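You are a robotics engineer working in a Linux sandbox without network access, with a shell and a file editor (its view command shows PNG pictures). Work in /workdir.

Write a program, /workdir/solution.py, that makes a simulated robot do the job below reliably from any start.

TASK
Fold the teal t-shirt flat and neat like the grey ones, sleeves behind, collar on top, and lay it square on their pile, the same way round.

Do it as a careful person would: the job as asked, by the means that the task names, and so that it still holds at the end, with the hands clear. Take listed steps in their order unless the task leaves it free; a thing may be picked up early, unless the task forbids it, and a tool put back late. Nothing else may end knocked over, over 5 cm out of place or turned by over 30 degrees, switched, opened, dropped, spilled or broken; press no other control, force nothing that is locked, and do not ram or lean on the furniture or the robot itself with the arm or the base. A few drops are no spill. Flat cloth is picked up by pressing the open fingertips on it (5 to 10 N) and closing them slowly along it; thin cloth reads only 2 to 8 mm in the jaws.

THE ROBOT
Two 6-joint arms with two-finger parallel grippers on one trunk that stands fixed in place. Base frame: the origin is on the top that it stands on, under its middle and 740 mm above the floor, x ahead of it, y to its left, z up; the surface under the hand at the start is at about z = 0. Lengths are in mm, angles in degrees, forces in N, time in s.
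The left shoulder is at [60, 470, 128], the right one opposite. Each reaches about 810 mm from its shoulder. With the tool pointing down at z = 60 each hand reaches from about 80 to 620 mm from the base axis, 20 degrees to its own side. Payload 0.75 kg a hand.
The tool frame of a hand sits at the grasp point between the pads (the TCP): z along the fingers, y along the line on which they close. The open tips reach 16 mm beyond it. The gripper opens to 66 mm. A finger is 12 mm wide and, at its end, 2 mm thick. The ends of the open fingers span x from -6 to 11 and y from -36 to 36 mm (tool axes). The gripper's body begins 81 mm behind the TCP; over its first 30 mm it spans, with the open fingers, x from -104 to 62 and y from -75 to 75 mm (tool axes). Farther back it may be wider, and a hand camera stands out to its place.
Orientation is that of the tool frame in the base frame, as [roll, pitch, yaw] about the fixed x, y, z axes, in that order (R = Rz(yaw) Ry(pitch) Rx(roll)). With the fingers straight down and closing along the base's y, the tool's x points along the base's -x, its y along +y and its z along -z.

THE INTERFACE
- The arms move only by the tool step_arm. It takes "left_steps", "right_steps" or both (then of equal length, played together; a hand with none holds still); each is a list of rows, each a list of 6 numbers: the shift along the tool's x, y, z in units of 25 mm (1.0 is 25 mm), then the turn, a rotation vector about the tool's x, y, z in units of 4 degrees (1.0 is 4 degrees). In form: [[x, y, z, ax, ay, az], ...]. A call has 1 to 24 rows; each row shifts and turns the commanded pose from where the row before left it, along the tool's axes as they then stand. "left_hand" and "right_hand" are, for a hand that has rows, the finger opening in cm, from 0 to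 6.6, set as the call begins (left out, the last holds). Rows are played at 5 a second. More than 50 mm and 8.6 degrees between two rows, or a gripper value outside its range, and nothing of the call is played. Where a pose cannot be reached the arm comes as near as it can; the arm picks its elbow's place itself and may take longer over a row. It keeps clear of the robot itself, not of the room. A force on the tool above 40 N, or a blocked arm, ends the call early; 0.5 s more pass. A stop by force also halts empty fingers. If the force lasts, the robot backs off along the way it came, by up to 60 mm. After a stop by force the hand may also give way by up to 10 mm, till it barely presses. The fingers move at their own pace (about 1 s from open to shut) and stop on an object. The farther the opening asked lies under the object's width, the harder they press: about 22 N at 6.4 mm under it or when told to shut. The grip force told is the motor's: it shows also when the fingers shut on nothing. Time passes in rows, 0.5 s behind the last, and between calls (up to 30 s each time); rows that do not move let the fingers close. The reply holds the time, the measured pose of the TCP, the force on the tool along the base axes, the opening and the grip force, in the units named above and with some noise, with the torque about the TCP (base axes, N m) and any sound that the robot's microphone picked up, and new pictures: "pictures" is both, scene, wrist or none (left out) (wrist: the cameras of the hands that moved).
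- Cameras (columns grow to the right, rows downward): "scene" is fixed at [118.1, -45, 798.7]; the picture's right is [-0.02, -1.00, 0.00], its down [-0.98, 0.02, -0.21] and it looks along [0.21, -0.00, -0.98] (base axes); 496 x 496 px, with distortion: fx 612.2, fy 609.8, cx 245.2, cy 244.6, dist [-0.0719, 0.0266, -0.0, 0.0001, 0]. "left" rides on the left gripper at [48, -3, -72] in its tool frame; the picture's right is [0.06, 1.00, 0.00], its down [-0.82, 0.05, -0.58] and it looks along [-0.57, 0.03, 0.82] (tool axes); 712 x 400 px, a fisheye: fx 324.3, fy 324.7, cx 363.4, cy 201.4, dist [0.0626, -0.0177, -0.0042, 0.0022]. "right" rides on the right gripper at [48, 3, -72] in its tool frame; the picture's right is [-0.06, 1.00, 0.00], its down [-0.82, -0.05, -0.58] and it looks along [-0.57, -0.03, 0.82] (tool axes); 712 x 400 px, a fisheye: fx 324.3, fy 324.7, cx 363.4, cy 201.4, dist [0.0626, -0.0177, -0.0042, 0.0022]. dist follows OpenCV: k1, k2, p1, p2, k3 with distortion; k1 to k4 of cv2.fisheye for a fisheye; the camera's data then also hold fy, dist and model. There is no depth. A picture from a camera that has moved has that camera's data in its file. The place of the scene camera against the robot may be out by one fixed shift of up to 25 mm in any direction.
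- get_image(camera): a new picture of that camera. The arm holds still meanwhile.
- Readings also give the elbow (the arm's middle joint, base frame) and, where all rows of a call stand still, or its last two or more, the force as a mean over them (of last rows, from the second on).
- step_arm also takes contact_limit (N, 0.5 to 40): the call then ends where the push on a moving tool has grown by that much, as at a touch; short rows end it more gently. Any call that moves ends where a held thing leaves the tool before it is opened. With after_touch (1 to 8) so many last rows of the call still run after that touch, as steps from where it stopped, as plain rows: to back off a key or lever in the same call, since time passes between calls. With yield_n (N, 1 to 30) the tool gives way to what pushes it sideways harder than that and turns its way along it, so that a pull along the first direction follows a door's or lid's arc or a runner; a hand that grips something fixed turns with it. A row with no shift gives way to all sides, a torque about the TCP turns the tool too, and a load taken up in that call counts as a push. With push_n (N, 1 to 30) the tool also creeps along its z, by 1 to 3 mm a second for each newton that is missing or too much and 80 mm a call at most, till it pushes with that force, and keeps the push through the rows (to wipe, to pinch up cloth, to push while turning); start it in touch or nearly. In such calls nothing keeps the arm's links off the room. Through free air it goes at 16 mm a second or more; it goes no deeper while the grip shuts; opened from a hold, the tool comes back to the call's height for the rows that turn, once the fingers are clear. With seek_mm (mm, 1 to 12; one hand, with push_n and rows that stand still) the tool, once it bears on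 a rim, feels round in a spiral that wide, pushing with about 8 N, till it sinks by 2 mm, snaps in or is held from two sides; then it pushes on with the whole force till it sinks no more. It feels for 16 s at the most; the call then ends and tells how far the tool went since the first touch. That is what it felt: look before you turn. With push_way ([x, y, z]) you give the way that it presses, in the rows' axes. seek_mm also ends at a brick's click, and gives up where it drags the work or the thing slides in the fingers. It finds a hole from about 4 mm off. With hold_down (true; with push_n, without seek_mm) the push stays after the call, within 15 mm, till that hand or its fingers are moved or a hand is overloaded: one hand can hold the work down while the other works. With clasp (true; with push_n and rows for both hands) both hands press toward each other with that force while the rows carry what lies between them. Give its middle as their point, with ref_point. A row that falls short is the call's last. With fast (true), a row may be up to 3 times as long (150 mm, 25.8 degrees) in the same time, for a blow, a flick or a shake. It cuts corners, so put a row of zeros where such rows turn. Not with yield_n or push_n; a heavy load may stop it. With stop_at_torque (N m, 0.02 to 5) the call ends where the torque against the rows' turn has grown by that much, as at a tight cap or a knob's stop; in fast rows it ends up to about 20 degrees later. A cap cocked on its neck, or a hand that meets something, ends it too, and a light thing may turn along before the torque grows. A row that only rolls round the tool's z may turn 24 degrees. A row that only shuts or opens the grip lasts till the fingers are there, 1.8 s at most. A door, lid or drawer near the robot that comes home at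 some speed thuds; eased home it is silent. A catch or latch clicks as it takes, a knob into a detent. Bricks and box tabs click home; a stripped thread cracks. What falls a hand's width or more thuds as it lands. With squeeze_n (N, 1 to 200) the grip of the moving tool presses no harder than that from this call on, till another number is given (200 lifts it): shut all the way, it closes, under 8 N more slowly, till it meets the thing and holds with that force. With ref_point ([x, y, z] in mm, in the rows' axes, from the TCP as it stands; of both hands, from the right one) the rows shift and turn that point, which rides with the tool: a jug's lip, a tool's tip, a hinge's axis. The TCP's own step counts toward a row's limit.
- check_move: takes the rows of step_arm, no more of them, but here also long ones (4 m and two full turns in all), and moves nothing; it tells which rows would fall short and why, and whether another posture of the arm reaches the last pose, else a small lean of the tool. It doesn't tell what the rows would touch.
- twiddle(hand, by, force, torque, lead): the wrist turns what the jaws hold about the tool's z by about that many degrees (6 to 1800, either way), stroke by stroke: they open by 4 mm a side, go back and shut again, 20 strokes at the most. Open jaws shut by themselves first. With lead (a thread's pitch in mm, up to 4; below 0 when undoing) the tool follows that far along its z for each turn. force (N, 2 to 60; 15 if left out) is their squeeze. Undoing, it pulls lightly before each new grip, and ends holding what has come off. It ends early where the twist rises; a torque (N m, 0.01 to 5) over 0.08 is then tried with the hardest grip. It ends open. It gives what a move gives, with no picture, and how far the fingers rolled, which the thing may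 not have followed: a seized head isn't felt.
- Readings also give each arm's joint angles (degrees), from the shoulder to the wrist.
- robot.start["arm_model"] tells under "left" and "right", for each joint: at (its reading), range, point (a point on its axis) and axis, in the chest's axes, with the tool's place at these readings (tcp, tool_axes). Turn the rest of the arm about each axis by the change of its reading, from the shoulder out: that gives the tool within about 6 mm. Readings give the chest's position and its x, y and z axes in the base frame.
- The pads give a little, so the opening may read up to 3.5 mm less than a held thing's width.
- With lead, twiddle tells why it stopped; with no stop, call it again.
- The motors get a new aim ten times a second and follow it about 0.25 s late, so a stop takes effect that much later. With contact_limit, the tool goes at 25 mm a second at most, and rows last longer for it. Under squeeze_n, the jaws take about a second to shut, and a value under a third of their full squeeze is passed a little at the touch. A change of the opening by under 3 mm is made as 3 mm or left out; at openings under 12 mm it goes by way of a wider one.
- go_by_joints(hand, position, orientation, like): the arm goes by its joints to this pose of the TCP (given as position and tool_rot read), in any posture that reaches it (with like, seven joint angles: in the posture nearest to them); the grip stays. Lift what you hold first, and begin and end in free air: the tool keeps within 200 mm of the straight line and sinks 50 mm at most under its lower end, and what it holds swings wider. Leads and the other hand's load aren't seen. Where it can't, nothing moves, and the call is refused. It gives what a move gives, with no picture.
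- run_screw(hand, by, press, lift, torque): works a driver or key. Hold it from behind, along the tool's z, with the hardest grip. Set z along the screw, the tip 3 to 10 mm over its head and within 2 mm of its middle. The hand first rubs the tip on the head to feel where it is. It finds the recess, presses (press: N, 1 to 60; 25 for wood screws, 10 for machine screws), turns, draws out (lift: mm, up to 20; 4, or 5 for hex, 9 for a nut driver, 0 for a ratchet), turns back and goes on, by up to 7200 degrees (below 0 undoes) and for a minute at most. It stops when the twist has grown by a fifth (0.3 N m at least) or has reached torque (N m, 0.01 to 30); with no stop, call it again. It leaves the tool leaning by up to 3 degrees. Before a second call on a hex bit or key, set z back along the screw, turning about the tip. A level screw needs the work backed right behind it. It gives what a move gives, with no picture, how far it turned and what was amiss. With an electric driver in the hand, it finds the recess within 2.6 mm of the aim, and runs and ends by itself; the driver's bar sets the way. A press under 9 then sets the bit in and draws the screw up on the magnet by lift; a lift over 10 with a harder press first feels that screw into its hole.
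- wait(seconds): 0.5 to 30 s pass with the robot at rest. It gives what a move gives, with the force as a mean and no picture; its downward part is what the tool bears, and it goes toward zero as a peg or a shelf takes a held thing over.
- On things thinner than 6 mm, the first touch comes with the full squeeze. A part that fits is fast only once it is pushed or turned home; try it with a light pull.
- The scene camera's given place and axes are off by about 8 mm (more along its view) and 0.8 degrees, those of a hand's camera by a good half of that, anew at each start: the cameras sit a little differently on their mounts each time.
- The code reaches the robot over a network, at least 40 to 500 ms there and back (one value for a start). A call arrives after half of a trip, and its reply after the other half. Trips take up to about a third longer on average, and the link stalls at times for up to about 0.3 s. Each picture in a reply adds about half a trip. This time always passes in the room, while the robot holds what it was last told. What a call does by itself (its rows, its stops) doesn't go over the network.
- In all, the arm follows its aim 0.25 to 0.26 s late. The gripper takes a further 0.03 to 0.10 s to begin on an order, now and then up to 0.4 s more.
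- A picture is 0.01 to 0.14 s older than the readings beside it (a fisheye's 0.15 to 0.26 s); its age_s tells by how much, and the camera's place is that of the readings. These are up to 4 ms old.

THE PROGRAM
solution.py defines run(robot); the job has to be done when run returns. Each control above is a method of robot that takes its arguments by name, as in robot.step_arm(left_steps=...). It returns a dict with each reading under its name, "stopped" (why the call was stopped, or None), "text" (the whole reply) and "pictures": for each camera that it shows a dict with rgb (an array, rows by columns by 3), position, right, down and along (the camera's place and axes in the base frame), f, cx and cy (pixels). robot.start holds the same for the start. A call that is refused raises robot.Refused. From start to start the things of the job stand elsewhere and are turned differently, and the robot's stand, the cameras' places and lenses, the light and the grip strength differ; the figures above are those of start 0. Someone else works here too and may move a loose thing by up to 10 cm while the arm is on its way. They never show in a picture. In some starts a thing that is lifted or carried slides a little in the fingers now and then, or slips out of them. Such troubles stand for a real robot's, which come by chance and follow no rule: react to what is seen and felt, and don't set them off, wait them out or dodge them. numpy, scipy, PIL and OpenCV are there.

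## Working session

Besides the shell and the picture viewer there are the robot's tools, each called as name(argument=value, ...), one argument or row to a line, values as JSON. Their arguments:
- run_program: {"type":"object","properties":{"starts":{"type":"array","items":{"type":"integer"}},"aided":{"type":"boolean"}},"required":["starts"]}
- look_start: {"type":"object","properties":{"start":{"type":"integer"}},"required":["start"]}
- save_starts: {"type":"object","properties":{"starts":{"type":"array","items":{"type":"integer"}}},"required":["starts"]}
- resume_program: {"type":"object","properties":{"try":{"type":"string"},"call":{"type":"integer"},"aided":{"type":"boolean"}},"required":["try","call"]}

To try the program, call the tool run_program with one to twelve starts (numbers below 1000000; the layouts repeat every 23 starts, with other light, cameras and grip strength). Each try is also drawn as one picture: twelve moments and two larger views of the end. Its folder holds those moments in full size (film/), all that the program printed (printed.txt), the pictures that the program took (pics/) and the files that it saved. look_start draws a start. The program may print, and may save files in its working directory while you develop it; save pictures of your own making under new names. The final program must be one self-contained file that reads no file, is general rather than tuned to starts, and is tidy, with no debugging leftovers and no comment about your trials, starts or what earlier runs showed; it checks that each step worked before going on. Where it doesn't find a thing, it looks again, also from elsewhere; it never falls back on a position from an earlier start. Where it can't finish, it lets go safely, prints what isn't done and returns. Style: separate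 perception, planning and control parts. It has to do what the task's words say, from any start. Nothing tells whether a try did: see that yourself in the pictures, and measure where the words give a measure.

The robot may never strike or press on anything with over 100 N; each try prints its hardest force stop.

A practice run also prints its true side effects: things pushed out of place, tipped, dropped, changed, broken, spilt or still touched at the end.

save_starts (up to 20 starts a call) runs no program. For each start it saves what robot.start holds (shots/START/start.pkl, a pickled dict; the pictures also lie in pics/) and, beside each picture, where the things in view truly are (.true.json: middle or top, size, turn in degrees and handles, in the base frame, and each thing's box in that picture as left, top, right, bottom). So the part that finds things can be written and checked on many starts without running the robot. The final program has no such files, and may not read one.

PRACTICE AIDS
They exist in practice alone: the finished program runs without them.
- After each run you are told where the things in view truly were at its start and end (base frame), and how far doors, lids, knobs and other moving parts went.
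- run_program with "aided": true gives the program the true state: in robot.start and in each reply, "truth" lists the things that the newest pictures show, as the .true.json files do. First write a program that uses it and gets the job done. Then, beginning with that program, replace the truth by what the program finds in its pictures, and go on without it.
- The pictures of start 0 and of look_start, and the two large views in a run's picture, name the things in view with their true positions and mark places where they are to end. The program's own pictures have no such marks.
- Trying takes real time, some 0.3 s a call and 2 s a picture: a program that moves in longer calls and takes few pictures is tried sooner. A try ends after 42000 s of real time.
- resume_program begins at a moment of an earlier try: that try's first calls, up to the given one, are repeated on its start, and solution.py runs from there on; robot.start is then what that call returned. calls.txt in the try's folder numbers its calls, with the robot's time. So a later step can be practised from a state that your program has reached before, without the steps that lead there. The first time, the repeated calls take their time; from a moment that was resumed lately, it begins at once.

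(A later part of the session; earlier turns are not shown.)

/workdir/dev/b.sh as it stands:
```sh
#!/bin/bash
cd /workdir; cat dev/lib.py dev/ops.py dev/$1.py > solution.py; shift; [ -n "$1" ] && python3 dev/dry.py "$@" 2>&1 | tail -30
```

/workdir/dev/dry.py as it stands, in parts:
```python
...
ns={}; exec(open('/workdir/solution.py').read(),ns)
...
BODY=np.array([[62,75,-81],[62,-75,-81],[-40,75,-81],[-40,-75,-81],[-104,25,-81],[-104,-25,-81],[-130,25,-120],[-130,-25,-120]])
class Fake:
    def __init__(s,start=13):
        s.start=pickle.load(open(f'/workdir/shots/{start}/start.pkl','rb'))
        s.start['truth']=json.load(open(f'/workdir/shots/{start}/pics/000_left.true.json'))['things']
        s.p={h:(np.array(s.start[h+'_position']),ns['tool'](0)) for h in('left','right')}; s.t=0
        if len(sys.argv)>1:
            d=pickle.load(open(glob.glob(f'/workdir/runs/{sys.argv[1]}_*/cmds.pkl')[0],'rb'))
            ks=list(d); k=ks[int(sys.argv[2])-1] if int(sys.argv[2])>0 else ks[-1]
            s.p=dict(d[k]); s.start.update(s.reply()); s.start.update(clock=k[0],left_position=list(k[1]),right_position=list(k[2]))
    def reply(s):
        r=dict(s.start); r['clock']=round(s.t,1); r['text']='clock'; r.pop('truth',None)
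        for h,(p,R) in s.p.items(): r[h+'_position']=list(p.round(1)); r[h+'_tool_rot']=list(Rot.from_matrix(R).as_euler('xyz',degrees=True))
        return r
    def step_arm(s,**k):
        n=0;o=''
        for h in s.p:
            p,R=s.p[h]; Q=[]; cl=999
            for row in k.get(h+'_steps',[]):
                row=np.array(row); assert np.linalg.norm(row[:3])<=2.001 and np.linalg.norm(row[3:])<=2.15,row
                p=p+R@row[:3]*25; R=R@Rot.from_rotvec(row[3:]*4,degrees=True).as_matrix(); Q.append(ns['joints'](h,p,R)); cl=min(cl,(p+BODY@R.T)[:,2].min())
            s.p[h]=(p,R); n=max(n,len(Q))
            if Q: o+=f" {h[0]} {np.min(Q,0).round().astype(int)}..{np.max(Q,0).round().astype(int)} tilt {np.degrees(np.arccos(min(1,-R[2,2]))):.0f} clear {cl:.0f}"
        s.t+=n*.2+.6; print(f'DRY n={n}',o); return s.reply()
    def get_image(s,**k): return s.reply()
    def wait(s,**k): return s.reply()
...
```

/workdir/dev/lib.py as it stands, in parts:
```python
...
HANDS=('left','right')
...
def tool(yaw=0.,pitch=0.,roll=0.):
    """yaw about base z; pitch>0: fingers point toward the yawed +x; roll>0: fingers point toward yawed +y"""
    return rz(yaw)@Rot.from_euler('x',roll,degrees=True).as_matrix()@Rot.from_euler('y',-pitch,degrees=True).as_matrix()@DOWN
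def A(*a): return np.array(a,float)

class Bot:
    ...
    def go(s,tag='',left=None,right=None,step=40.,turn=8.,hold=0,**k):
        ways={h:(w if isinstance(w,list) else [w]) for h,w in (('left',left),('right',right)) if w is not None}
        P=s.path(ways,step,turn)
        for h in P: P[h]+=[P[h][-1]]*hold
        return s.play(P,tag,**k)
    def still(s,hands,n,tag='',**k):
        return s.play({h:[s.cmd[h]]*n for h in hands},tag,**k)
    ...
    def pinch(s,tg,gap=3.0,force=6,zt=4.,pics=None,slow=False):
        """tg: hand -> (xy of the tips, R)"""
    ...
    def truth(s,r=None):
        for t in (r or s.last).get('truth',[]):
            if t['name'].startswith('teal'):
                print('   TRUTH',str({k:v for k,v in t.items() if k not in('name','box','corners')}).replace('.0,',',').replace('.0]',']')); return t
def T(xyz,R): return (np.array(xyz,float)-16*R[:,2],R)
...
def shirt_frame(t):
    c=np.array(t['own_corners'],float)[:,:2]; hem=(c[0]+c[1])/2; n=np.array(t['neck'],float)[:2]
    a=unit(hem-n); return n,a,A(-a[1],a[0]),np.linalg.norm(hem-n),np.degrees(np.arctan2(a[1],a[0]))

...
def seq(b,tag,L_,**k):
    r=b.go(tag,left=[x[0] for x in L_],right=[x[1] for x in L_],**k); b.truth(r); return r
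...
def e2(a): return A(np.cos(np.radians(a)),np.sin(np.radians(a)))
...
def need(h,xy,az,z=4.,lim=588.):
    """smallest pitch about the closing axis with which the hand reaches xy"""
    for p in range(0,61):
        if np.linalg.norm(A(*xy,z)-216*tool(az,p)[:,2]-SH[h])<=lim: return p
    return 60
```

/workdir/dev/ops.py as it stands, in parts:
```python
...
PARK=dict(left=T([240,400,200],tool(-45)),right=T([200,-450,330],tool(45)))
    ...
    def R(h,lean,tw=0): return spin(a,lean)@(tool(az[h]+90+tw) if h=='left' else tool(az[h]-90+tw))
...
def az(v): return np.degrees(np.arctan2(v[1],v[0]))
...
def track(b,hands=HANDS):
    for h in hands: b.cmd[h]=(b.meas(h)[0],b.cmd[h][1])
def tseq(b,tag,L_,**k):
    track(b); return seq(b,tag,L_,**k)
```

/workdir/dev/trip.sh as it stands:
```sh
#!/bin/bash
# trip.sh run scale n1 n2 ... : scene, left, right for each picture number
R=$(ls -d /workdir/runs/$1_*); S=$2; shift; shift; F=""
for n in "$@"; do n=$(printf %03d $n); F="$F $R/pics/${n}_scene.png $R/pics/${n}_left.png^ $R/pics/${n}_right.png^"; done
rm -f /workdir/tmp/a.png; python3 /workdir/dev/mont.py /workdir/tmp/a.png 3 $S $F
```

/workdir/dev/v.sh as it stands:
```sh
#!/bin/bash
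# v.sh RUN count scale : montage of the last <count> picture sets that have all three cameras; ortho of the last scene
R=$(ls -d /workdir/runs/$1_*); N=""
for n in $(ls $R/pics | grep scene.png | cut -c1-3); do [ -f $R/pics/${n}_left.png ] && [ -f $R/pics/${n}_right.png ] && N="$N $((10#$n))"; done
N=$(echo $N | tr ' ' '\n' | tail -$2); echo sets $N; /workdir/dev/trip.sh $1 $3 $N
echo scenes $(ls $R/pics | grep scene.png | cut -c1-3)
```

```bash
cd /workdir && dev/v.sh 025 4 0.7
```

```text
sets 45 46 47 50
scenes 045 046 047 050
```

View /workdir/tmp/a.png

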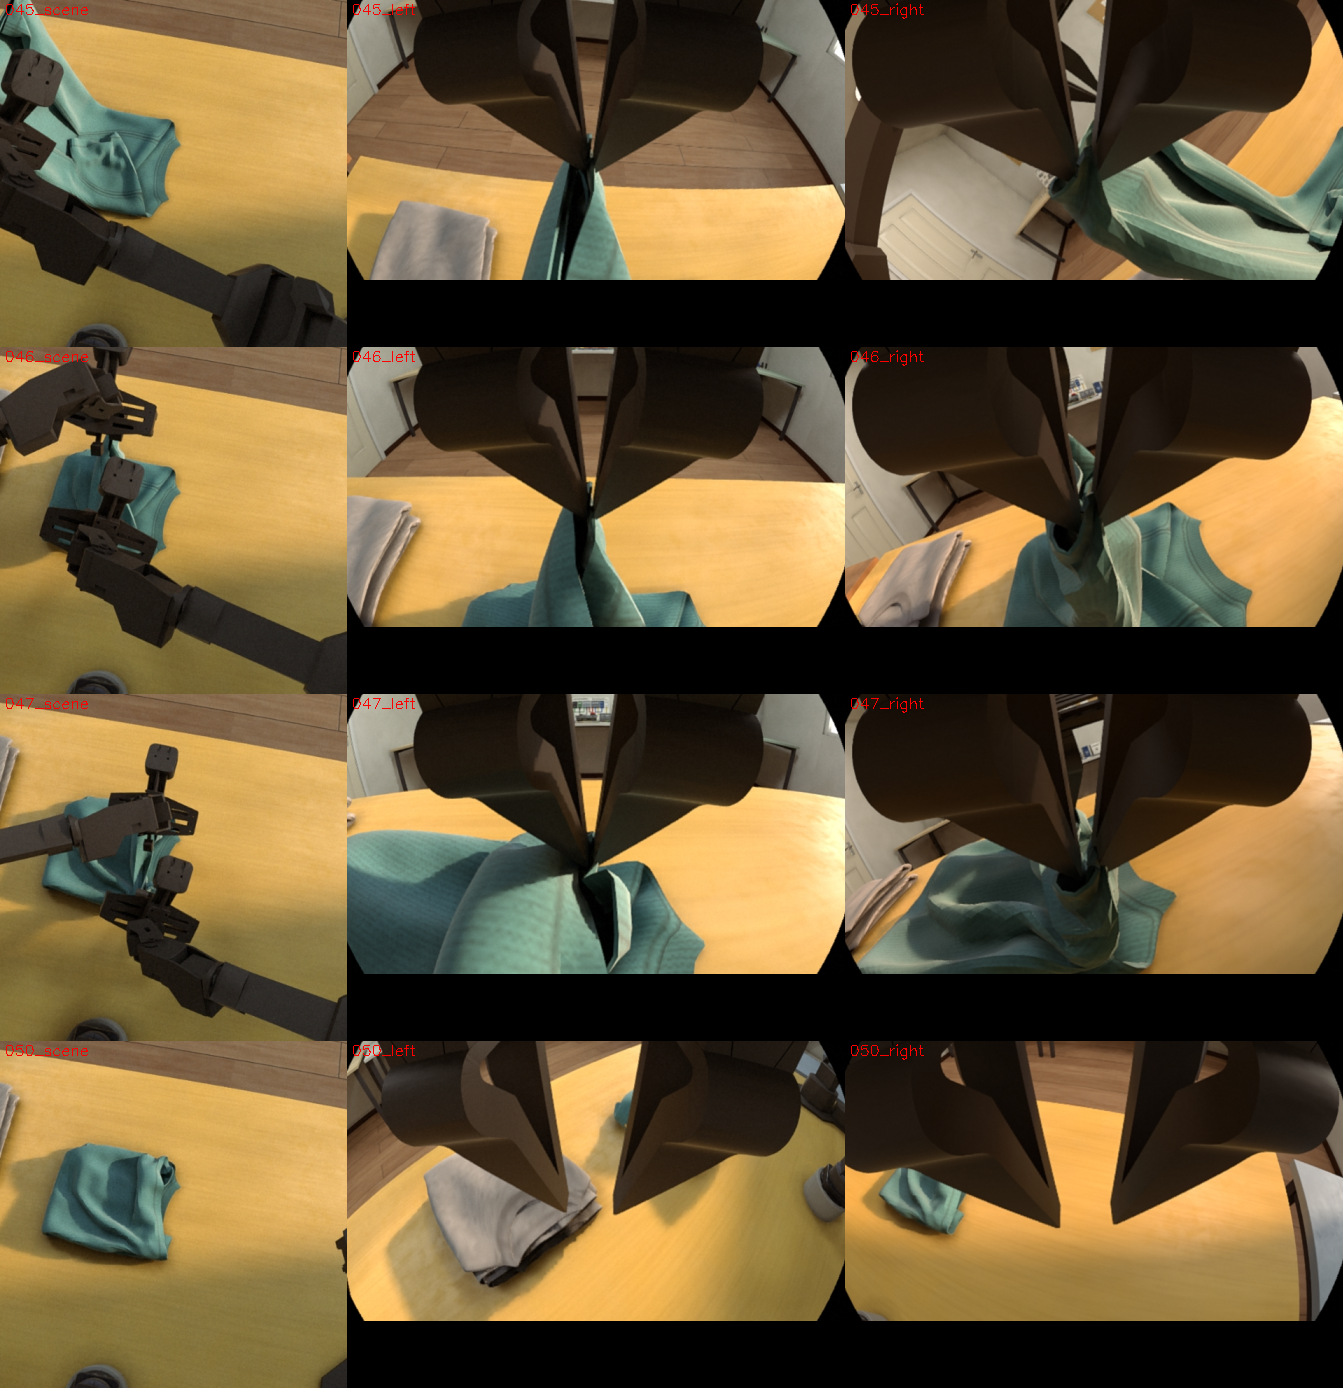

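```bash
cd /workdir && python3 dev/ortho.py 200 500 -120 220 15 0.45 025:050_scene 025:045_scene
```

```text
(no output)
```

View /workdir/tmp/o.png

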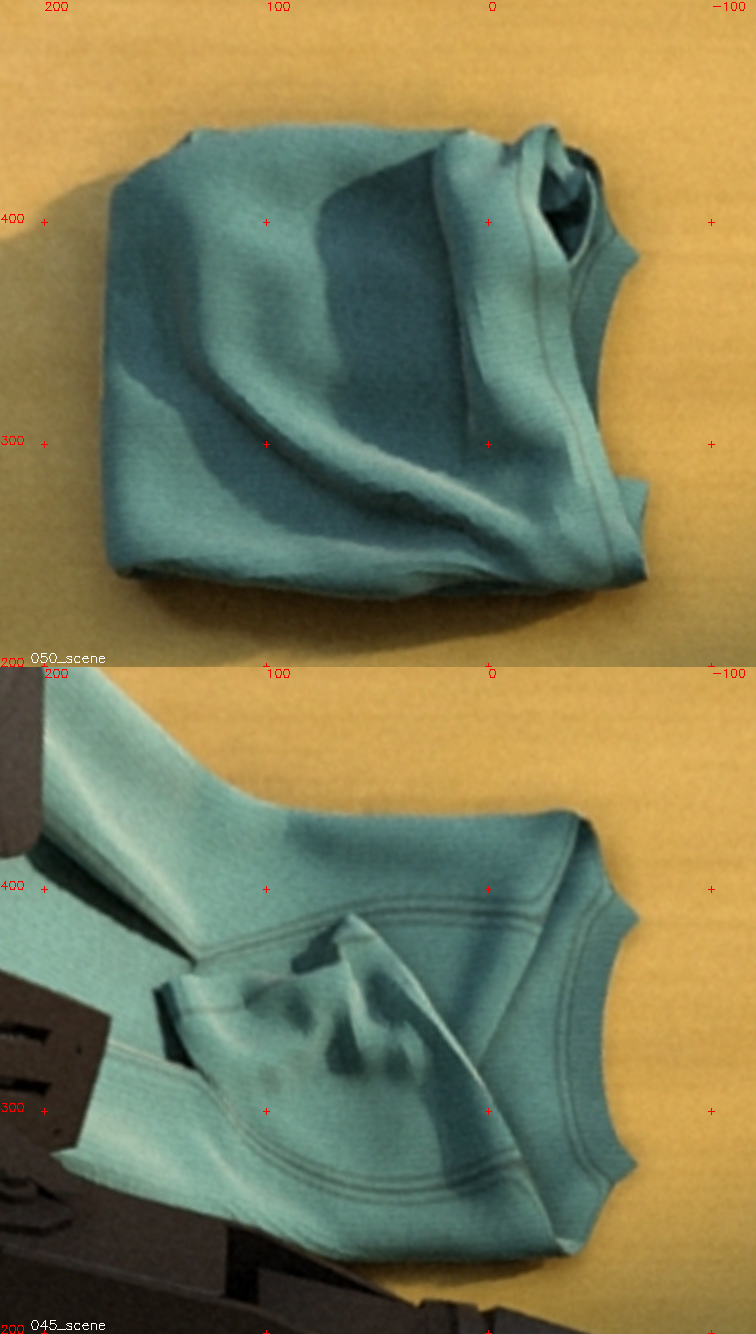

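```bash
cd /workdir && tail -2 runs/025*/calls.txt; cat > dev/e19.py <<'E'
def run(robot):
    b=Bot(robot); track(b)
    D=157
    def P(c,ang,z,lean=0): return T([*(A(*c)+e2(ang)*D/2),z],tool(ang-180,-22,-lean)),T([*(A(*c)-e2(ang)*D/2),z+6],tool(ang,30,lean))
    l,r=P((347,-40),0,130)
    b.go('pre',left=[T([400,200,200],tool(-120)),l],right=[T([230,-200,200],tool(0,20)),r])
    b.pinch({'left':(A(426,-33),l[1]),'right':(A(272,-46),r[1])},gap=5.0,zt=12,force=8,pics='both')
    tseq(b,'lift',[P((347,-20),0,90)],step=25,pictures='both')
    tseq(b,'lift',[P((350,90),5,240),P((360,110),30,295)],step=30,pictures='both')
    tseq(b,'turn',[P((400,130),80,295),P((440,170),130,290,-10)],step=30,hold=2,pictures='both')
    tseq(b,'lay',[P((425,160),130,245,-15),P((340,90),130,135,-25)],step=25,pictures='both')
    tseq(b,'lay',[P((262,25),130,40,-30),P((250,15),130,24,-30)],step=20,pictures='both')
    b.still(HANDS,2,'open',left_hand=2.4,right_hand=2.4)
    seq(b,'up',[P((230,-2),130,32,-30),P((222,-8),130,100,-30),(PARK['left'],T([250,-330,260],tool(60)))],pictures='both')
E
dev/b.sh e19 025 0
```

```text
33 80.8 s step_arm
34 85.0 s step_arm
cmd from /workdir/runs/025_start13/cmds.pkl
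DRY n=20  l [  25  -27   37  -21   78 -116]..[ 61  47 118   0  93 -28] tilt 27 clear 168 r [ 40 -23  87 -31  69  22]..[ 76  18 111  -1  96  86] tilt 30 clear 180
DRY n=2  l [  61   50   37  -20   79 -117]..[  61   53   37  -20   79 -117] tilt 23 clear 112 r [ 75  20  92 -35  59  89]..[ 76  23  95 -33  64  93] tilt 30 clear 106
DRY n=3  l [  61   54   38  -20   75 -117]..[  61   55   40  -20   77 -116] tilt 22 clear 75 r [ 75  24  96 -37  54  94]..[ 75  27  98 -35  57  97] tilt 30 clear 68
DRY n=1  l [  60   55   41  -20   73 -115]..[  60   55   41  -20   73 -115] tilt 22 clear 68 r [ 76  26  97 -37  55  97]..[ 76  26  97 -37  55  97] tilt 30 clear 70
DRY n=4  l [  60   55   41  -20   73 -115]..[  60   55   41  -20   73 -115] tilt 22 clear 68 r [ 76  26  97 -37  55  97]..[ 76  26  97 -37  55  97] tilt 30 clear 70
DRY n=3  l [  60   55   41  -20   73 -115]..[  60   55   41  -20   73 -115] tilt 22 clear 68 r [ 76  26  97 -37  55  97]..[ 76  26  97 -37  55  97] tilt 30 clear 70
DRY n=4  l [  60   50   38  -20   75 -119]..[  60   53   41  -19   81 -116] tilt 22 clear 86 r [ 77  24  84 -35  58  89]..[ 77  25  94 -32  68  95] tilt 30 clear 90
DRY n=11  l [  51   26   38  -23   81 -124]..[  59   45   51  -19  108 -108] tilt 23 clear 162 r [ 75  25  38 -31  72  43]..[ 80  39  78 -22  94  86] tilt 37 clear 170
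DRY n=23  l [  43   18   38  -25  110 -101]..[ 50  27  52 -15 116  -9] tilt 15 clear 344 r [  43   29   38  -17   45 -128]..[71 44 39 58 79 34] tilt 75 clear 231
DRY n=14  l [ 44  18  53 -18 108  -8]..[ 64  28  72 -16 116  17] tilt 33 clear 171 r [  43   30   38   29   46 -125]..[ 47  44  69  56  73 -93] tilt 38 clear 157
DRY n=10  l [ 65  29  66 -18 104  19]..[ 78  44  73 -14 107  34] tilt 37 clear 51 r [  47   18   75   34   28 -142]..[  50   28  115   64   53 -105] tilt 41 clear 38
DRY n=2  l [ 78  44  66 -14 104  34]..[ 78  44  66 -14 104  34] tilt 37 clear 51 r [  50   18  115   64   28 -142]..[  50   18  115   64   28 -142] tilt 41 clear 38
DRY n=14  l [ 21 -32  54 -13  88 -24]..[ 81  47 122   0 116  36] tilt 0 clear 59 r [  36  -23  103    0   27 -143]..[ 51  13 120  66  99 -24] tilt 0 clear 46
```

resume_program(
  try="025_start13",
  call=34,
  aided=true,
)

```text
start 13: the program crashed; ended at 90 s after 1 calls; force stops 0; side effects: none; picture: runs/026_start13/film.png
truly, at the start (base frame, mm): teal t-shirt middle [319.0, -33.0, 2.0], its own corners (two of the hem, then the upper outer ends) [[577.0, -217.0, 2.0], [580.0, 147.0, 3.0], [194.0, 242.0, 3.0], [190.0, -306.0, 3.0]], the middle of its top edge [95.0, -31.0, 2.0], 100% lying open; folded grey t-shirt middle [430.0, 408.0, 31.0], turned 91.0 degrees; folded grey t-shirt middle [422.0, 403.0, 10.0], turned 89.0 degrees
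truly, at the end (base frame, mm): teal t-shirt middle [345.0, 68.0, 14.0], its own corners (two of the hem, then the upper outer ends) [[285.0, -64.0, 2.0], [392.0, -39.0, 32.0], [277.0, 51.0, 5.0], [390.0, 60.0, 15.0]], the middle of its top edge [341.0, -43.0, 2.0], 26% lying open
[1] pre t=89.6 rt=2 stop=None
    l tip=[421. -32. 132.] e=[-4.  8.  2.] F=[-2.  3.  1.] gap=20.2 gf=0.1
    r tip=[269. -45. 140.] e=[ 0. -5.  4.] F=[-2. -4. -1.] gap=20.4 gf=0.0
   TEXT left hand out of reach, approached as far as the arm can: row 20 (row 20: the arm would meet the other arm; short by 7.0 mm and 2.0 degrees)
Traceback (most recent call last):
  File "solution.py", line 238, in run
    b.go('pre',left=[T([400,200,200],tool(-120)),l],right=[T([230,-200,200],tool(0,20)),r])
    ~~~~^^^^^^^^^^^^^^^^^^^^^^^^^^^^^^^^^^^^^^^^^^^^^^^^^^^^^^^^^^^^^^^^^^^^^^^^^^^^^^^^^^^
  File "solution.py", line 84, in go
    return s.play(P,tag,**k)
           ~~~~~~^^^^^^^^^^^
  File "solution.py", line 64, in play
    raise RuntimeError('call ended early')
RuntimeError: call ended early
```

```bash
cd /workdir && dev/v.sh 026 7 0.6
```

```text
sets 54
scenes 054
```

View /workdir/tmp/a.png

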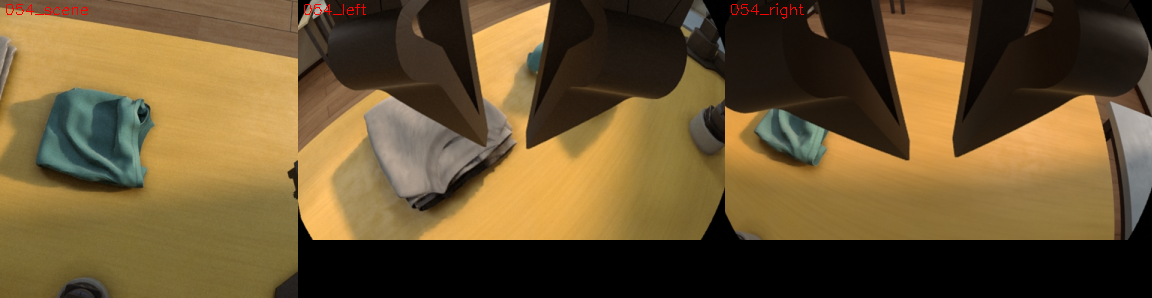

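```bash
cd /workdir && sed -i 's/tool(ang-180,-22,-lean)/tool(ang-180,-19,-lean)/; s/tool(ang,30,lean)/tool(ang,43,lean)/; s/-30)/-22)/g; s/-25)/-20)/g' dev/e19.py && dev/b.sh e19 025 0
```

```text
cmd from /workdir/runs/025_start13/cmds.pkl
DRY n=20  l [  25  -27   37  -18   78 -117]..[ 60  47 118   0  93 -28] tilt 26 clear 172 r [ 40 -23  92 -46  68  22]..[ 81  19 111  -1  96  99] tilt 43 clear 155
DRY n=2  l [  60   50   37  -17   78 -118]..[  60   53   37  -17   78 -118] tilt 21 clear 116 r [ 81  21  96 -51  60 104]..[ 81  24  99 -48  64 109] tilt 43 clear 81
DRY n=3  l [  60   54   37  -17   77 -118]..[  60   56   37  -17   78 -118] tilt 19 clear 81 r [ 81  26 100 -54  57 111]..[ 81  29 101 -52  59 114] tilt 43 clear 43
DRY n=1  l [  60   57   38  -17   76 -118]..[  60   57   38  -17   76 -118] tilt 19 clear 74 r [ 81  29 100 -53  57 114]..[ 81  29 100 -53  57 114] tilt 43 clear 46
DRY n=4  l [  60   57   38  -17   76 -118]..[  60   57   38  -17   76 -118] tilt 19 clear 74 r [ 81  29 100 -53  57 114]..[ 81  29 100 -53  57 114] tilt 43 clear 46
DRY n=3  l [  60   57   38  -17   76 -118]..[  60   57   38  -17   76 -118] tilt 19 clear 74 r [ 81  29 100 -53  57 114]..[ 81  29 100 -53  57 114] tilt 43 clear 46
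DRY n=4  l [  59   49   38  -17   78 -120]..[  59   55   38  -17   82 -118] tilt 20 clear 93 r [ 82  25  89 -51  60 102]..[ 82  27  98 -47  68 111] tilt 43 clear 65
DRY n=11  l [  49   27   38  -20   82 -126]..[  58   45   48  -16  108 -108] tilt 20 clear 167 r [ 77  26  38 -46  71  46]..[ 84  40  83 -31  91  97] tilt 43 clear 146
   UNREACHABLE right [490.45882736 109.86551122 296.        ]
   UNREACHABLE right [490.45882736 109.86551122 296.        ]
   UNREACHABLE right [490.45882736 109.86551122 296.        ]
   JOINT WARN right [  40.   21.   30.  -26.   51. -172.] [ 74.  61.  54. 116.  71. 177.]
DRY n=24  l [  43   18   38  -21  110 -101]..[ 49  27  52 -15 116 -12] tilt 15 clear 350 r [  40   21   38  -26   51 -172]..[ 74  51  54 107  71 177] tilt 102 clear 193
DRY n=4  l [ 43  18  52 -15 116 -11]..[ 43  18  52 -15 116 -10] tilt 15 clear 362 r [ 40  55  30 113  57 163]..[ 40  61  38 116  60 169] tilt 112 clear 189
   UNREACHABLE right [489.95063858 109.96171314 292.21552577]
   JOINT WARN right [  40.   36.   11.   43.   53. -170.] [ 44.  79.  63. 142. 117. 178.]
DRY n=24  l [ 43  18  52 -15 116 -10]..[ 44  18  54 -15 116  -9] tilt 16 clear 353 r [ 40  53  11 104  55  97]..[ 44  79  39 142 117 178] tilt 100 clear 104
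DRY n=19  l [ 44  18  54 -17 103  -9]..[ 62  24  75 -15 116  15] tilt 27 clear 181 r [  40   36   38   43   53 -170]..[ 43  51  63  96  79 -97] tilt 47 clear 142
DRY n=9  l [ 64  26  73 -14  95  17]..[ 76  39  77 -10 102  31] tilt 29 clear 68 r [  43   24   70   48   47 -143]..[  43   33  108   66   64 -113] tilt 47 clear 29
DRY n=2  l [ 76  39  73 -10  95  31]..[ 76  39  73 -10  95  31] tilt 29 clear 68 r [  43   24  108   66   47 -143]..[  43   24  108   66   47 -143] tilt 47 clear 29
DRY n=15  l [ 21 -32  59  -9  87 -24]..[ 79  41 122   0 110  33] tilt 0 clear 76 r [  36  -23  103    0   46 -145]..[ 44  19 118  68  99 -24] tilt 0 clear 37
```

resume_program(
  try="025_start13",
  call=34,
  aided=true,
)

```text
start 13: the program crashed; ended at 106 s after 9 calls; force stops 0; side effects: teal tee is still touched; picture: runs/027_start13/film.png
truly, at the start (base frame, mm): teal t-shirt middle [319.0, -33.0, 2.0], its own corners (two of the hem, then the upper outer ends) [[577.0, -217.0, 2.0], [580.0, 147.0, 3.0], [194.0, 242.0, 3.0], [190.0, -306.0, 3.0]], the middle of its top edge [95.0, -31.0, 2.0], 100% lying open; folded grey t-shirt middle [430.0, 408.0, 31.0], turned 91.0 degrees; folded grey t-shirt middle [422.0, 403.0, 10.0], turned 89.0 degrees
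truly, at the end (base frame, mm): teal t-shirt middle [437.0, 180.0, 176.0], its own corners (two of the hem, then the upper outer ends) [[497.0, 101.0, 332.0], [409.0, 199.0, 298.0], [467.0, 227.0, 146.0], [410.0, 185.0, 176.0]], the middle of its top edge [418.0, 245.0, 233.0], 13% lying open; folded grey t-shirt middle [430.0, 408.0, 31.0], turned 91.0 degrees; folded grey t-shirt middle [422.0, 403.0, 10.0], turned 89.0 degrees
 -0.] F=[-3. -1.  8.] gap=50.4 gf=0.0
[6] close t=96.0 rt=51 stop=None
    l tip=[432. -34.   7.] e=[  6.  -1. -10.] F=[-2.  3.  8.] gap=4.5 gf=27.0
    r tip=[279. -43.  17.] e=[ 7.  2. -1.] F=[-2. -3. 10.] gap=4.2 gf=26.9
[7] lift t=97.3 rt=66 stop=None
    l tip=[422. -20.  64.] e=[ -3.  -0. -26.] F=[ 3. -5. -1.] gap=4.2 gf=27.0
    r tip=[268. -29.  75.] e=[ -0.  -9. -22.] F=[ 0.  1. -3.] gap=4.2 gf=27.4
   TRUTH {'centre': [348, 55, 22], 'top_z': 88, 'own_corners': [[268, -69, 64], [387, -30, 79], [282, 35, 6], [394, 45, 16]], 'lies_open': 0.24, 'neck': [346, -46, 39]}
[8] lift t=100.5 rt=108 stop=None
    l tip=[428. 146. 314.] e=[ 0. -3. 19.] F=[-2.  1. -0.] gap=3.9 gf=26.6
    r tip=[290.  80. 300.] e=[-2. 10. -1.] F=[1. 9. 4.] gap=3.9 gf=26.6
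   TRUTH {'centre': [385, 128, 193], 'top_z': 337, 'own_corners': [[289, 59, 310], [398, 126, 324], [403, 80, 170], [405, 156, 207]], 'lies_open': 0.13, 'neck': [440, 112, 260]}
   UNREACHABLE right [490.45882736 109.86551122 296.        ]
   UNREACHABLE right [490.45882736 109.86551122 296.        ]
   UNREACHABLE right [490.45882736 109.86551122 296.        ]
   JOINT WARN right [  40.   22.   30.  -26.   51. -172.] [ 75.  61.  53. 116.  73. 177.]
[9] turn t=106.0 rt=178 stop=None
    l tip=[396. 227. 285.] e=[ 6. -3. -6.] F=[ 4. -4.  1.] gap=3.9 gf=26.9
    r tip=[483. 107. 307.] e=[-3. -1. 11.] F=[-6. -4.  0.] gap=3.9 gf=27.1
   TEXT right hand out of reach, approached as far as the arm can: row 24 (row 24: joint 6 at its end (1 is at the shoulder); short by 2.0 mm and 4.0 degrees)
Traceback (most recent call last):
  File "solution.py", line 242, in run
    tseq(b,'turn',[P((400,130),80,295),P((440,170),130,290,-10)],step=30,hold=2,pictures='both')
    ~~~~^^^^^^^^^^^^^^^^^^^^^^^^^^^^^^^^^^^^^^^^^^^^^^^^^^^^^^^^^^^^^^^^^^^^^^^^^^^^^^^^^^^^^^^^
  File "solution.py", line 232, in tseq
    track(b); return seq(b,tag,L_,**k)
                     ~~~^^^^^^^^^^^^^^
  File "solution.py", line 150, in seq
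    r=b.go(tag,left=[x[0] for x in L_],right=[x[1] for x in L_],**k); b.truth(r); return r
  File "solution.py", line 84, in go
    return s.play(P,tag,**k)
           ~~~~~~^^^^^^^^^^^
  File "solution.py", line 64, in play
    raise RuntimeError('call ended early')
RuntimeError: call ended early
```

```bash
cd /workdir && dev/v.sh 027 7 0.6
```

```text
sets 55 61 63 64
scenes 055 061 063 064
```

View /workdir/tmp/a.png

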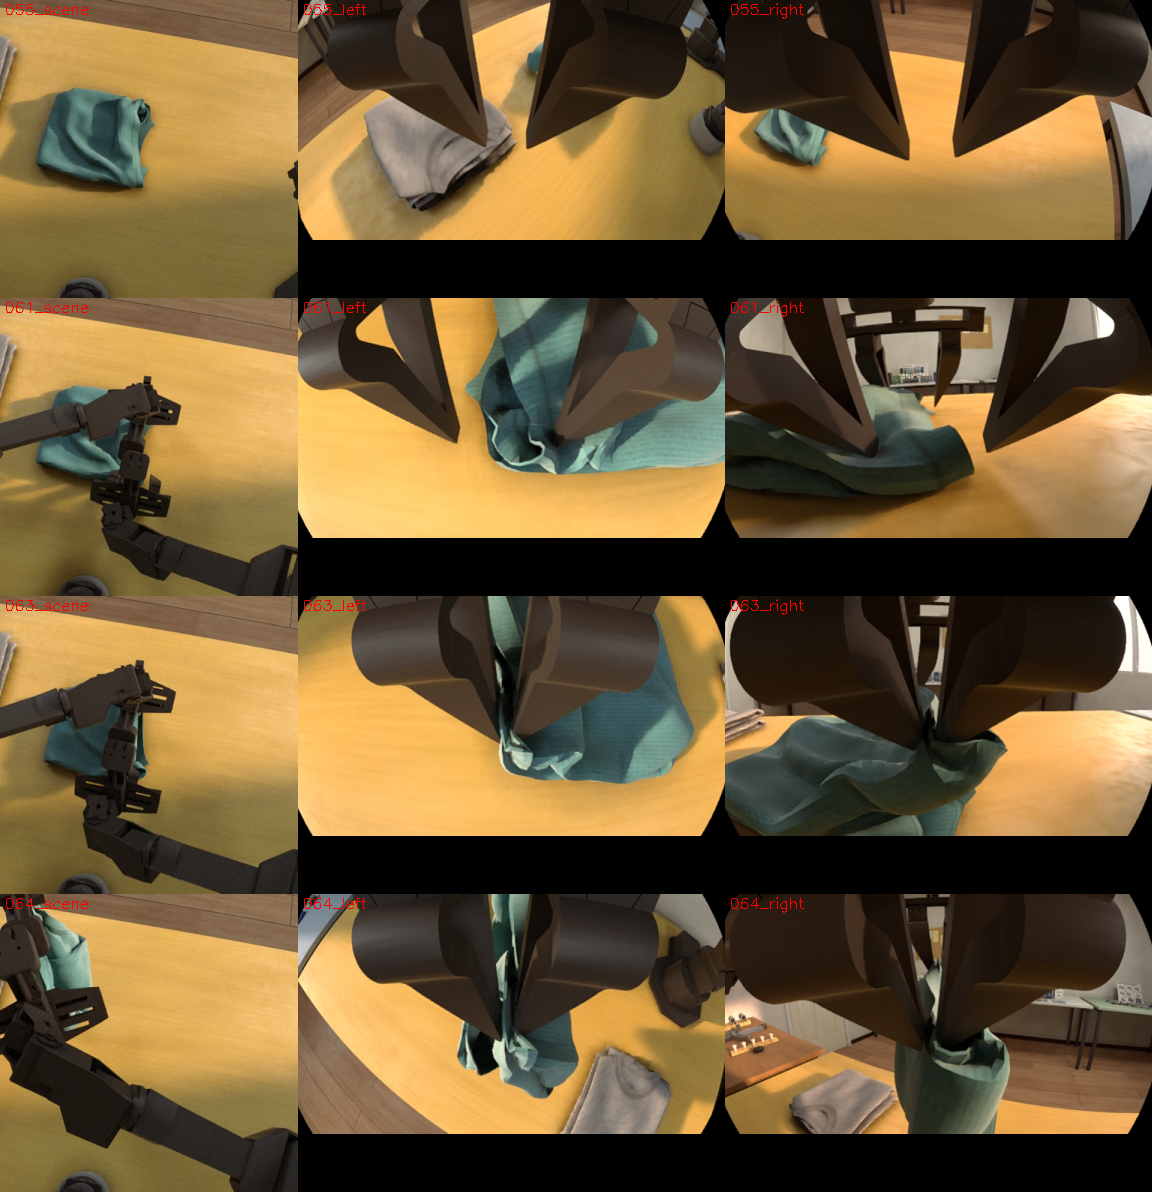

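```bash
cd /workdir && cat > dev/ops2.py <<'E'
PK=dict(left=T([260,400,200],tool(-60)),right=T([220,-470,300],tool(45)))
def line(c,ang,z,D,pl=0,pr=0,lean=0):
    """left at +D/2 along ang; pl>0, pr>0: fingers toward +ang; lean>0: fingers toward ang+90"""
    d=e2(ang)*D/2; c=A(*c)
    return T([*(c+d),z],tool(ang-180,-pl,-lean)),T([*(c-d),z],tool(ang,pr,lean))
def c1(b,t,X=165,Y=-85):
    n,a,l,L,yaw=shirt_frame(t)
    ps=n+a*32+l*104; ph=n+a*(L-18)+l*102
    D=np.linalg.norm(ph-ps); ang=az(ph-ps); c=(ps+ph)/2
    pl=need('left',ph,ang); pr=0
    P=lambda c,an,z,lean=0,p=pl:line(c,an,z,D,p,pr,lean)
    L_,R_=P(c,ang,130)
    b.go('pre',left=[T([400,230,200],tool(-90)),L_],right=[T([250,-100,200],tool(0)),R_])
    b.pinch({'left':(ph,L_[1]),'right':(ps,R_[1])},gap=2.6)
    tseq(b,'lift',[P(c-l*15,ang,60)],step=30)
    tseq(b,'lift',[P((330,c[1]-70),ang+20,220),P((350,Y),60,390,-15,0),P((470,Y),90,405,-35,-10),P((545,Y),90,400,-40,-10)],step=40,hold=2,pictures='both')
    tseq(b,'lay1',[P((490,Y),90,335,-40,-10),P((X+185,Y),90,180,-40)],step=30,pictures='both')
    tseq(b,'lay2',[P((X+75,Y),90,75,-35),P((X+15,Y),90,24,-35),P((X,Y),90,16,-35)],step=20,pictures='both')
    b.still(HANDS,2,'open',left_hand=2.2,right_hand=2.2)
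    return seq(b,'up',[P((X-20,Y),90,50,-35),(PK['left'],PK['right'])],pictures='scene')
def c2(b,n,yaw,L=483):
    a=e2(yaw); l=e2(yaw+90)
    ps=n+a*32-l*104; ph=n+a*(L-18)-l*102; D=np.linalg.norm(ph-ps); c=(ps+ph)/2
    P=lambda d,z,lean=0:line(c+l*d,yaw,z,D,0,0,lean)
    L_,R_=P(0,0)
    b.pinch({'left':(ph,L_[1]),'right':(ps,R_[1])},gap=2.6)
    tseq(b,'lift',[P(20,45)],step=25)
    tseq(b,'lift',[P(100,115,15),P(175,190,25)],step=25,hold=2,pictures='both')
    tseq(b,'lay',[P(160,160,30),P(90,90,35),P(25,25,35),P(10,15,35)],step=18,pictures='both')
    b.still(HANDS,2,'open',left_hand=2.2,right_hand=2.2)
    return seq(b,'up',[P(-15,50,35),(PK['left'],PK['right'])],pictures='scene')
E
cat > dev/e20.py <<'E'
def run(robot):
    b=Bot(robot)
    t=b.truth(c1(b,b.truth(robot.start))) or {'neck':[255,-330,0],'own_corners':[[437,153,0]]}
    n=A(*t['neck'][:2]); h=A(*t['own_corners'][0][:2])
    c2(b,n,az(h-n)+np.degrees(np.arctan2(182,483)))
E
cat > dev/b.sh <<'E'
#!/bin/bash
cd /workdir; cat dev/lib.py dev/ops.py dev/ops2.py dev/$1.py > solution.py; shift; python3 dev/dry.py "$@" 2>&1 | tail -40
E
dev/b.sh e20
```

```text
   TRUTH {'centre': [319, -33, 2], 'top_z': 8, 'own_corners': [[577, -217, 2], [580, 147, 3], [194, 242, 3], [190, -306, 3]], 'lies_open': 1, 'neck': [95, -31, 2]}
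DRY n=24  l [  35   11   38  -16   73 -134]..[52 47 78  0 94 45] tilt 28 clear 166 r [43  8 39  0 88 43]..[83 44 84  0 98 84] tilt 0 clear 227
DRY n=2  l [  44   50   38  -16   72 -134]..[  44   54   38  -16   73 -134] tilt 23 clear 102 r [83 43 48  0 83 84]..[83 43 54  0 90 84] tilt 0 clear 151
DRY n=3  l [  44   54   38  -16   69 -134]..[  44   56   39  -16   71 -133] tilt 22 clear 67 r [83 44 55  0 77 84]..[83 45 58  0 81 84] tilt 0 clear 113
DRY n=1  l [  44   57   40  -16   68 -133]..[  44   57   40  -16   68 -133] tilt 22 clear 60 r [83 45 58  0 76 84]..[83 45 58  0 76 84] tilt 0 clear 106
DRY n=4  l [  44   57   40  -16   68 -133]..[  44   57   40  -16   68 -133] tilt 22 clear 60 r [83 45 58  0 76 84]..[83 45 58  0 76 84] tilt 0 clear 106
DRY n=3  l [  44   57   40  -16   68 -133]..[  44   57   40  -16   68 -133] tilt 22 clear 60 r [83 45 58  0 76 84]..[83 45 58  0 76 84] tilt 0 clear 106
DRY n=2  l [  44   53   38  -17   69 -133]..[  45   55   38  -16   70 -132] tilt 26 clear 82 r [83 39 59  0 78 83]..[83 42 60  0 81 84] tilt 0 clear 132
DRY n=24  l [  41   18   38  -23   71 -129]..[ 48  51  38  -4  85 -51] tilt 52 clear 126 r [ 26 -13  43 -22  82 -68]..[ 82  33  78   0 116  80] tilt 40 clear 184
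DRY n=10  l [ 43  12  45 -44  71 -51]..[ 69  19  82 -19  90  -8] tilt 45 clear 189 r [ 27 -23  58 -38  51 -65]..[ 48   7 129 -17  78 -24] tilt 40 clear 206
DRY n=13  l [ 70  19  85 -43  80  -6]..[ 91  26 103 -32  89  23] tilt 41 clear 34 r [ 50 -25 132 -47  51 -20]..[ 96 -13 156 -39  52  41] tilt 35 clear 52
DRY n=2  l [ 91  26 103 -32  80  23]..[ 91  26 103 -32  80  23] tilt 41 clear 34 r [ 96 -13 156 -47  52  41]..[ 96 -13 156 -47  52  41] tilt 35 clear 52
DRY n=10  l [ 19 -29 101 -30  78 -41]..[ 94  23 126   0  89  22] tilt 0 clear 68 r [  0 -49 104 -39  63 -45]..[103 -20 153   0 111  36] tilt 0 clear 86
DRY n=9  l [ 25 -24  90   0  68 -42]..[ 48  22 119   0  85 -36] tilt 0 clear 151 r [  6 -33 108   0  60 -60]..[ 30   5 119   0 105 -44] tilt 0 clear 151
DRY n=3  l [ 48  23  91   0  62 -42]..[ 48  26  93   0  66 -42] tilt 0 clear 113 r [ 30   6 116   0  52 -60]..[ 30   9 118   0  57 -60] tilt 0 clear 113
DRY n=1  l [ 48  26  93   0  61 -42]..[ 48  26  93   0  61 -42] tilt 0 clear 106 r [ 30  10 119   0  51 -60]..[ 30  10 119   0  51 -60] tilt 0 clear 106
DRY n=4  l [ 48  26  93   0  61 -42]..[ 48  26  93   0  61 -42] tilt 0 clear 106 r [ 30  10 119   0  51 -60]..[ 30  10 119   0  51 -60] tilt 0 clear 106
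DRY n=3  l [ 48  26  93   0  61 -42]..[ 48  26  93   0  61 -42] tilt 0 clear 106 r [ 30  10 119   0  51 -60]..[ 30  10 119   0  51 -60] tilt 0 clear 106
DRY n=2  l [ 49  21  94   0  63 -41]..[ 50  24  94   0  65 -40] tilt 0 clear 124 r [ 31   3 119   0  54 -59]..[ 32   7 120   0  57 -58] tilt 0 clear 124
DRY n=12  l [ 51   8  88   2  69 -40]..[ 57  19  93  21  98 -32] tilt 25 clear 152 r [ 32 -15 114   2  62 -59]..[ 39   1 120  16 100 -51] tilt 25 clear 152
DRY n=16  l [ 39  10  67  21  95 -54]..[ 55  44  90  24  97 -35] tilt 35 clear 51 r [ 23 -12  95  13  88 -71]..[ 37  29 116  17  99 -54] tilt 35 clear 51
DRY n=2  l [ 39  44  67  21  97 -54]..[ 39  44  67  21  97 -54] tilt 35 clear 51 r [ 23  29  95  13  89 -71]..[ 23  29  95  13  89 -71] tilt 35 clear 51
DRY n=11  l [ 19 -28  56   0  85 -53]..[ 38  46 119  21 105 -40] tilt 0 clear 69 r [  0 -34  86   0  93 -71]..[ 22  30 110  12 111 -45] tilt 0 clear 69
```

```bash
cd /workdir && python3 - <<'E'
import pickle
s=pickle.load(open('shots/13/start.pkl','rb'))
m=s['arm_model']['right']
print({k:(v if k!='joints' else [(j['range']) for j in v]) for k,v in m.items()} if isinstance(m,dict) else m)
E
python3 - <<'E'
s=open('/workdir/dev/ops2.py').read()
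s=s.replace("def line(c,ang,z,D,pl=0,pr=0,lean=0):","def line(c,ang,z,D,pl=0,pr=0,lean=0,kr=1):").replace("tool(ang,pr,lean))","tool(ang,pr,lean*kr))")
s=s.replace("P=lambda c,an,z,lean=0,p=pl:line(c,an,z,D,p,pr,lean)","P=lambda c,an,z,lean=0,p=pl:line(c,an,z,D,p,pr,lean,.4)")
open('/workdir/dev/ops2.py','w').write(s)
E
dev/b.sh e20 | sed -n 8,12p
```

```text
{'at': [41.15, 8.72, 0.0, 83.22, -0.01, 89.1, 40.79], 'range': [[-175.0, 175.0], [-104.0, 70.0], [0.0, 0.0], [2.0, 178.0], [-175.0, 175.0], [-105.0, 126.0], [-175.0, 175.0]], 'point': [[60.0, -470.0, -48.0], [60.0, -470.0, 0.0], [60.0, -470.0, 0.0], [138.6, -401.3, 287.5], [289.1, -269.8, 280.7], [364.3, -204.0, 277.4], [362.9, -205.3, 172.6]], 'axis': [[0.0, 0.0, 1.0], [-0.658, 0.753, 0.0], [0.0, 0.0, 0.0], [-0.658, 0.753, 0.0], [0.7526, 0.6576, -0.0339], [-0.658, 0.753, -0.0002], [-0.0136, -0.0122, -0.9998]], 'slides': [False, False, False, False, False, False, False], 'tcp': [361.7, -206.5, 77.6], 'tool_axes': [[-0.9999, -0.0053, 0.0129], [-0.0055, 0.9999, -0.0121], [-0.0128, -0.0122, -0.9998]]}
DRY n=2  l [  44   53   38  -17   69 -133]..[  45   55   38  -16   70 -132] tilt 26 clear 82 r [83 39 59  0 78 83]..[83 42 60  0 81 84] tilt 0 clear 132
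DRY n=24  l [  41   18   38  -23   71 -129]..[ 48  51  38  -4  85 -51] tilt 52 clear 126 r [ 22 -13  38  -9  82 -69]..[ 82  33  78   0 116  80] tilt 37 clear 184
DRY n=10  l [ 43  12  45 -44  71 -51]..[ 69  19  82 -19  90  -8] tilt 45 clear 189 r [ 23 -13  39 -10  68 -69]..[ 36  17 112  -7 104 -51] tilt 16 clear 253
DRY n=13  l [ 70  19  85 -43  80  -6]..[ 91  26 103 -32  89  23] tilt 41 clear 34 r [ 38 -21 116 -19  44 -49]..[ 73 -15 152 -10  66  -4] tilt 14 clear 92
DRY n=2  l [ 91  26 103 -32  80  23]..[ 91  26 103 -32  80  23] tilt 41 clear 34 r [ 73 -19 152 -19  44  -4]..[ 73 -19 152 -19  44  -4] tilt 14 clear 92
```

```bash
cd /workdir && python3 - <<'E'
s=open('/workdir/dev/dry.py').read()
s=s.replace("p,R=s.p[h]; Q=[]; cl=999","p,R=s.p[h]; Q=[]; cl=999; po=999")
s=s.replace("cl=min(cl,(p+BODY@R.T)[:,2].min())","cl=min(cl,(p+BODY@R.T)[:,2].min()); po=min(po,pole(h,p,R))")
s=s.replace('clear {cl:.0f}"','clear {cl:.0f} pole {po:.0f}"')
s=s.replace("class Fake:","""def pole(h,p,R):
    B=p+np.vstack([BODY,[[0,35,16],[0,-35,16],[0,75,-111],[0,-75,-111]]])@R.T; d=(np.hypot(B[:,0],B[:,1])-np.where(B[:,2]<70,55,25)).min()
    w=(p-200*R[:,2])[:2]; S=ns['SH'][h][:2]; t=np.linspace(0,1,30)[:,None]
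    return min(d,np.linalg.norm(np.vstack([S+(w-S)*t,w+((p-90*R[:,2])[:2]-w)*t]),axis=1).min()-65)
class Fake:""")
s=s.replace("""{np.min(Q,0).round().astype(int)}..{np.max(Q,0).round().astype(int)}""","""j5 {np.abs(Q)[:,3].max():.0f} j6 {np.max(Q,0)[4]:.0f} j7 {np.min(Q,0)[5]:.0f}..{np.max(Q,0)[5]:.0f} el {np.max(Q,0)[2]:.0f}""")
open('/workdir/dev/dry.py','w').write(s)
s=open('/workdir/dev/ops2.py').read()
s=s.replace("X=165","X=180").replace("90,75,-35),P((X+15,Y),90,24,-35),P((X,Y),90,16,-35)","90,75,-25),P((X+15,Y),90,24,-22),P((X,Y),90,16,-22)").replace("90,50,-35)","90,50,-22)").replace("90,180,-40)","90,180,-30)").replace("P((545,Y)","P((555,Y)").replace("P((490,Y)","P((505,Y)")
open('/workdir/dev/ops2.py','w').write(s)
E
dev/b.sh e20 | sed -n 2,14p
```

```text
DRY n=24  l j5 16 j6 94 j7 -134..45 el 78 tilt 28 clear 166 pole 251 r j5 0 j6 98 j7 43..84 el 84 tilt 0 clear 227 pole 40
DRY n=2  l j5 16 j6 73 j7 -134..-134 el 38 tilt 23 clear 102 pole 316 r j5 0 j6 90 j7 84..84 el 54 tilt 0 clear 151 pole 40
DRY n=3  l j5 16 j6 71 j7 -134..-133 el 39 tilt 22 clear 67 pole 316 r j5 0 j6 81 j7 84..84 el 58 tilt 0 clear 113 pole 40
DRY n=1  l j5 16 j6 68 j7 -133..-133 el 40 tilt 22 clear 60 pole 316 r j5 0 j6 76 j7 84..84 el 58 tilt 0 clear 106 pole 40
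DRY n=4  l j5 16 j6 68 j7 -133..-133 el 40 tilt 22 clear 60 pole 316 r j5 0 j6 76 j7 84..84 el 58 tilt 0 clear 106 pole 40
DRY n=3  l j5 16 j6 68 j7 -133..-133 el 40 tilt 22 clear 60 pole 316 r j5 0 j6 76 j7 84..84 el 58 tilt 0 clear 106 pole 40
DRY n=2  l j5 17 j6 70 j7 -133..-132 el 38 tilt 26 clear 82 pole 310 r j5 0 j6 81 j7 83..84 el 60 tilt 0 clear 132 pole 40
DRY n=24  l j5 23 j6 85 j7 -129..-51 el 38 tilt 54 clear 126 pole 285 r j5 9 j6 116 j7 -69..80 el 78 tilt 38 clear 184 pole 21
DRY n=1  l j5 18 j6 69 j7 -53..-53 el 38 tilt 54 clear 385 pole 332 r j5 7 j6 87 j7 -69..-69 el 38 tilt 38 clear 423 pole 394
DRY n=10  l j5 36 j6 93 j7 -52..-19 el 74 tilt 37 clear 207 pole 195 r j5 7 j6 106 j7 -69..-56 el 107 tilt 12 clear 259 pole 331
DRY n=13  l j5 35 j6 92 j7 -17..8 el 101 tilt 31 clear 54 pole 46 r j5 11 j6 70 j7 -54..-19 el 150 tilt 9 clear 100 pole 193
DRY n=2  l j5 23 j6 77 j7 8..8 el 101 tilt 31 clear 54 pole 46 r j5 11 j6 44 j7 -19..-19 el 150 tilt 9 clear 100 pole 193
DRY n=10  l j5 22 j6 89 j7 -41..8 el 124 tilt 0 clear 88 pole 34 r j5 10 j6 111 j7 -45..-16 el 147 tilt 0 clear 134 pole 181
```

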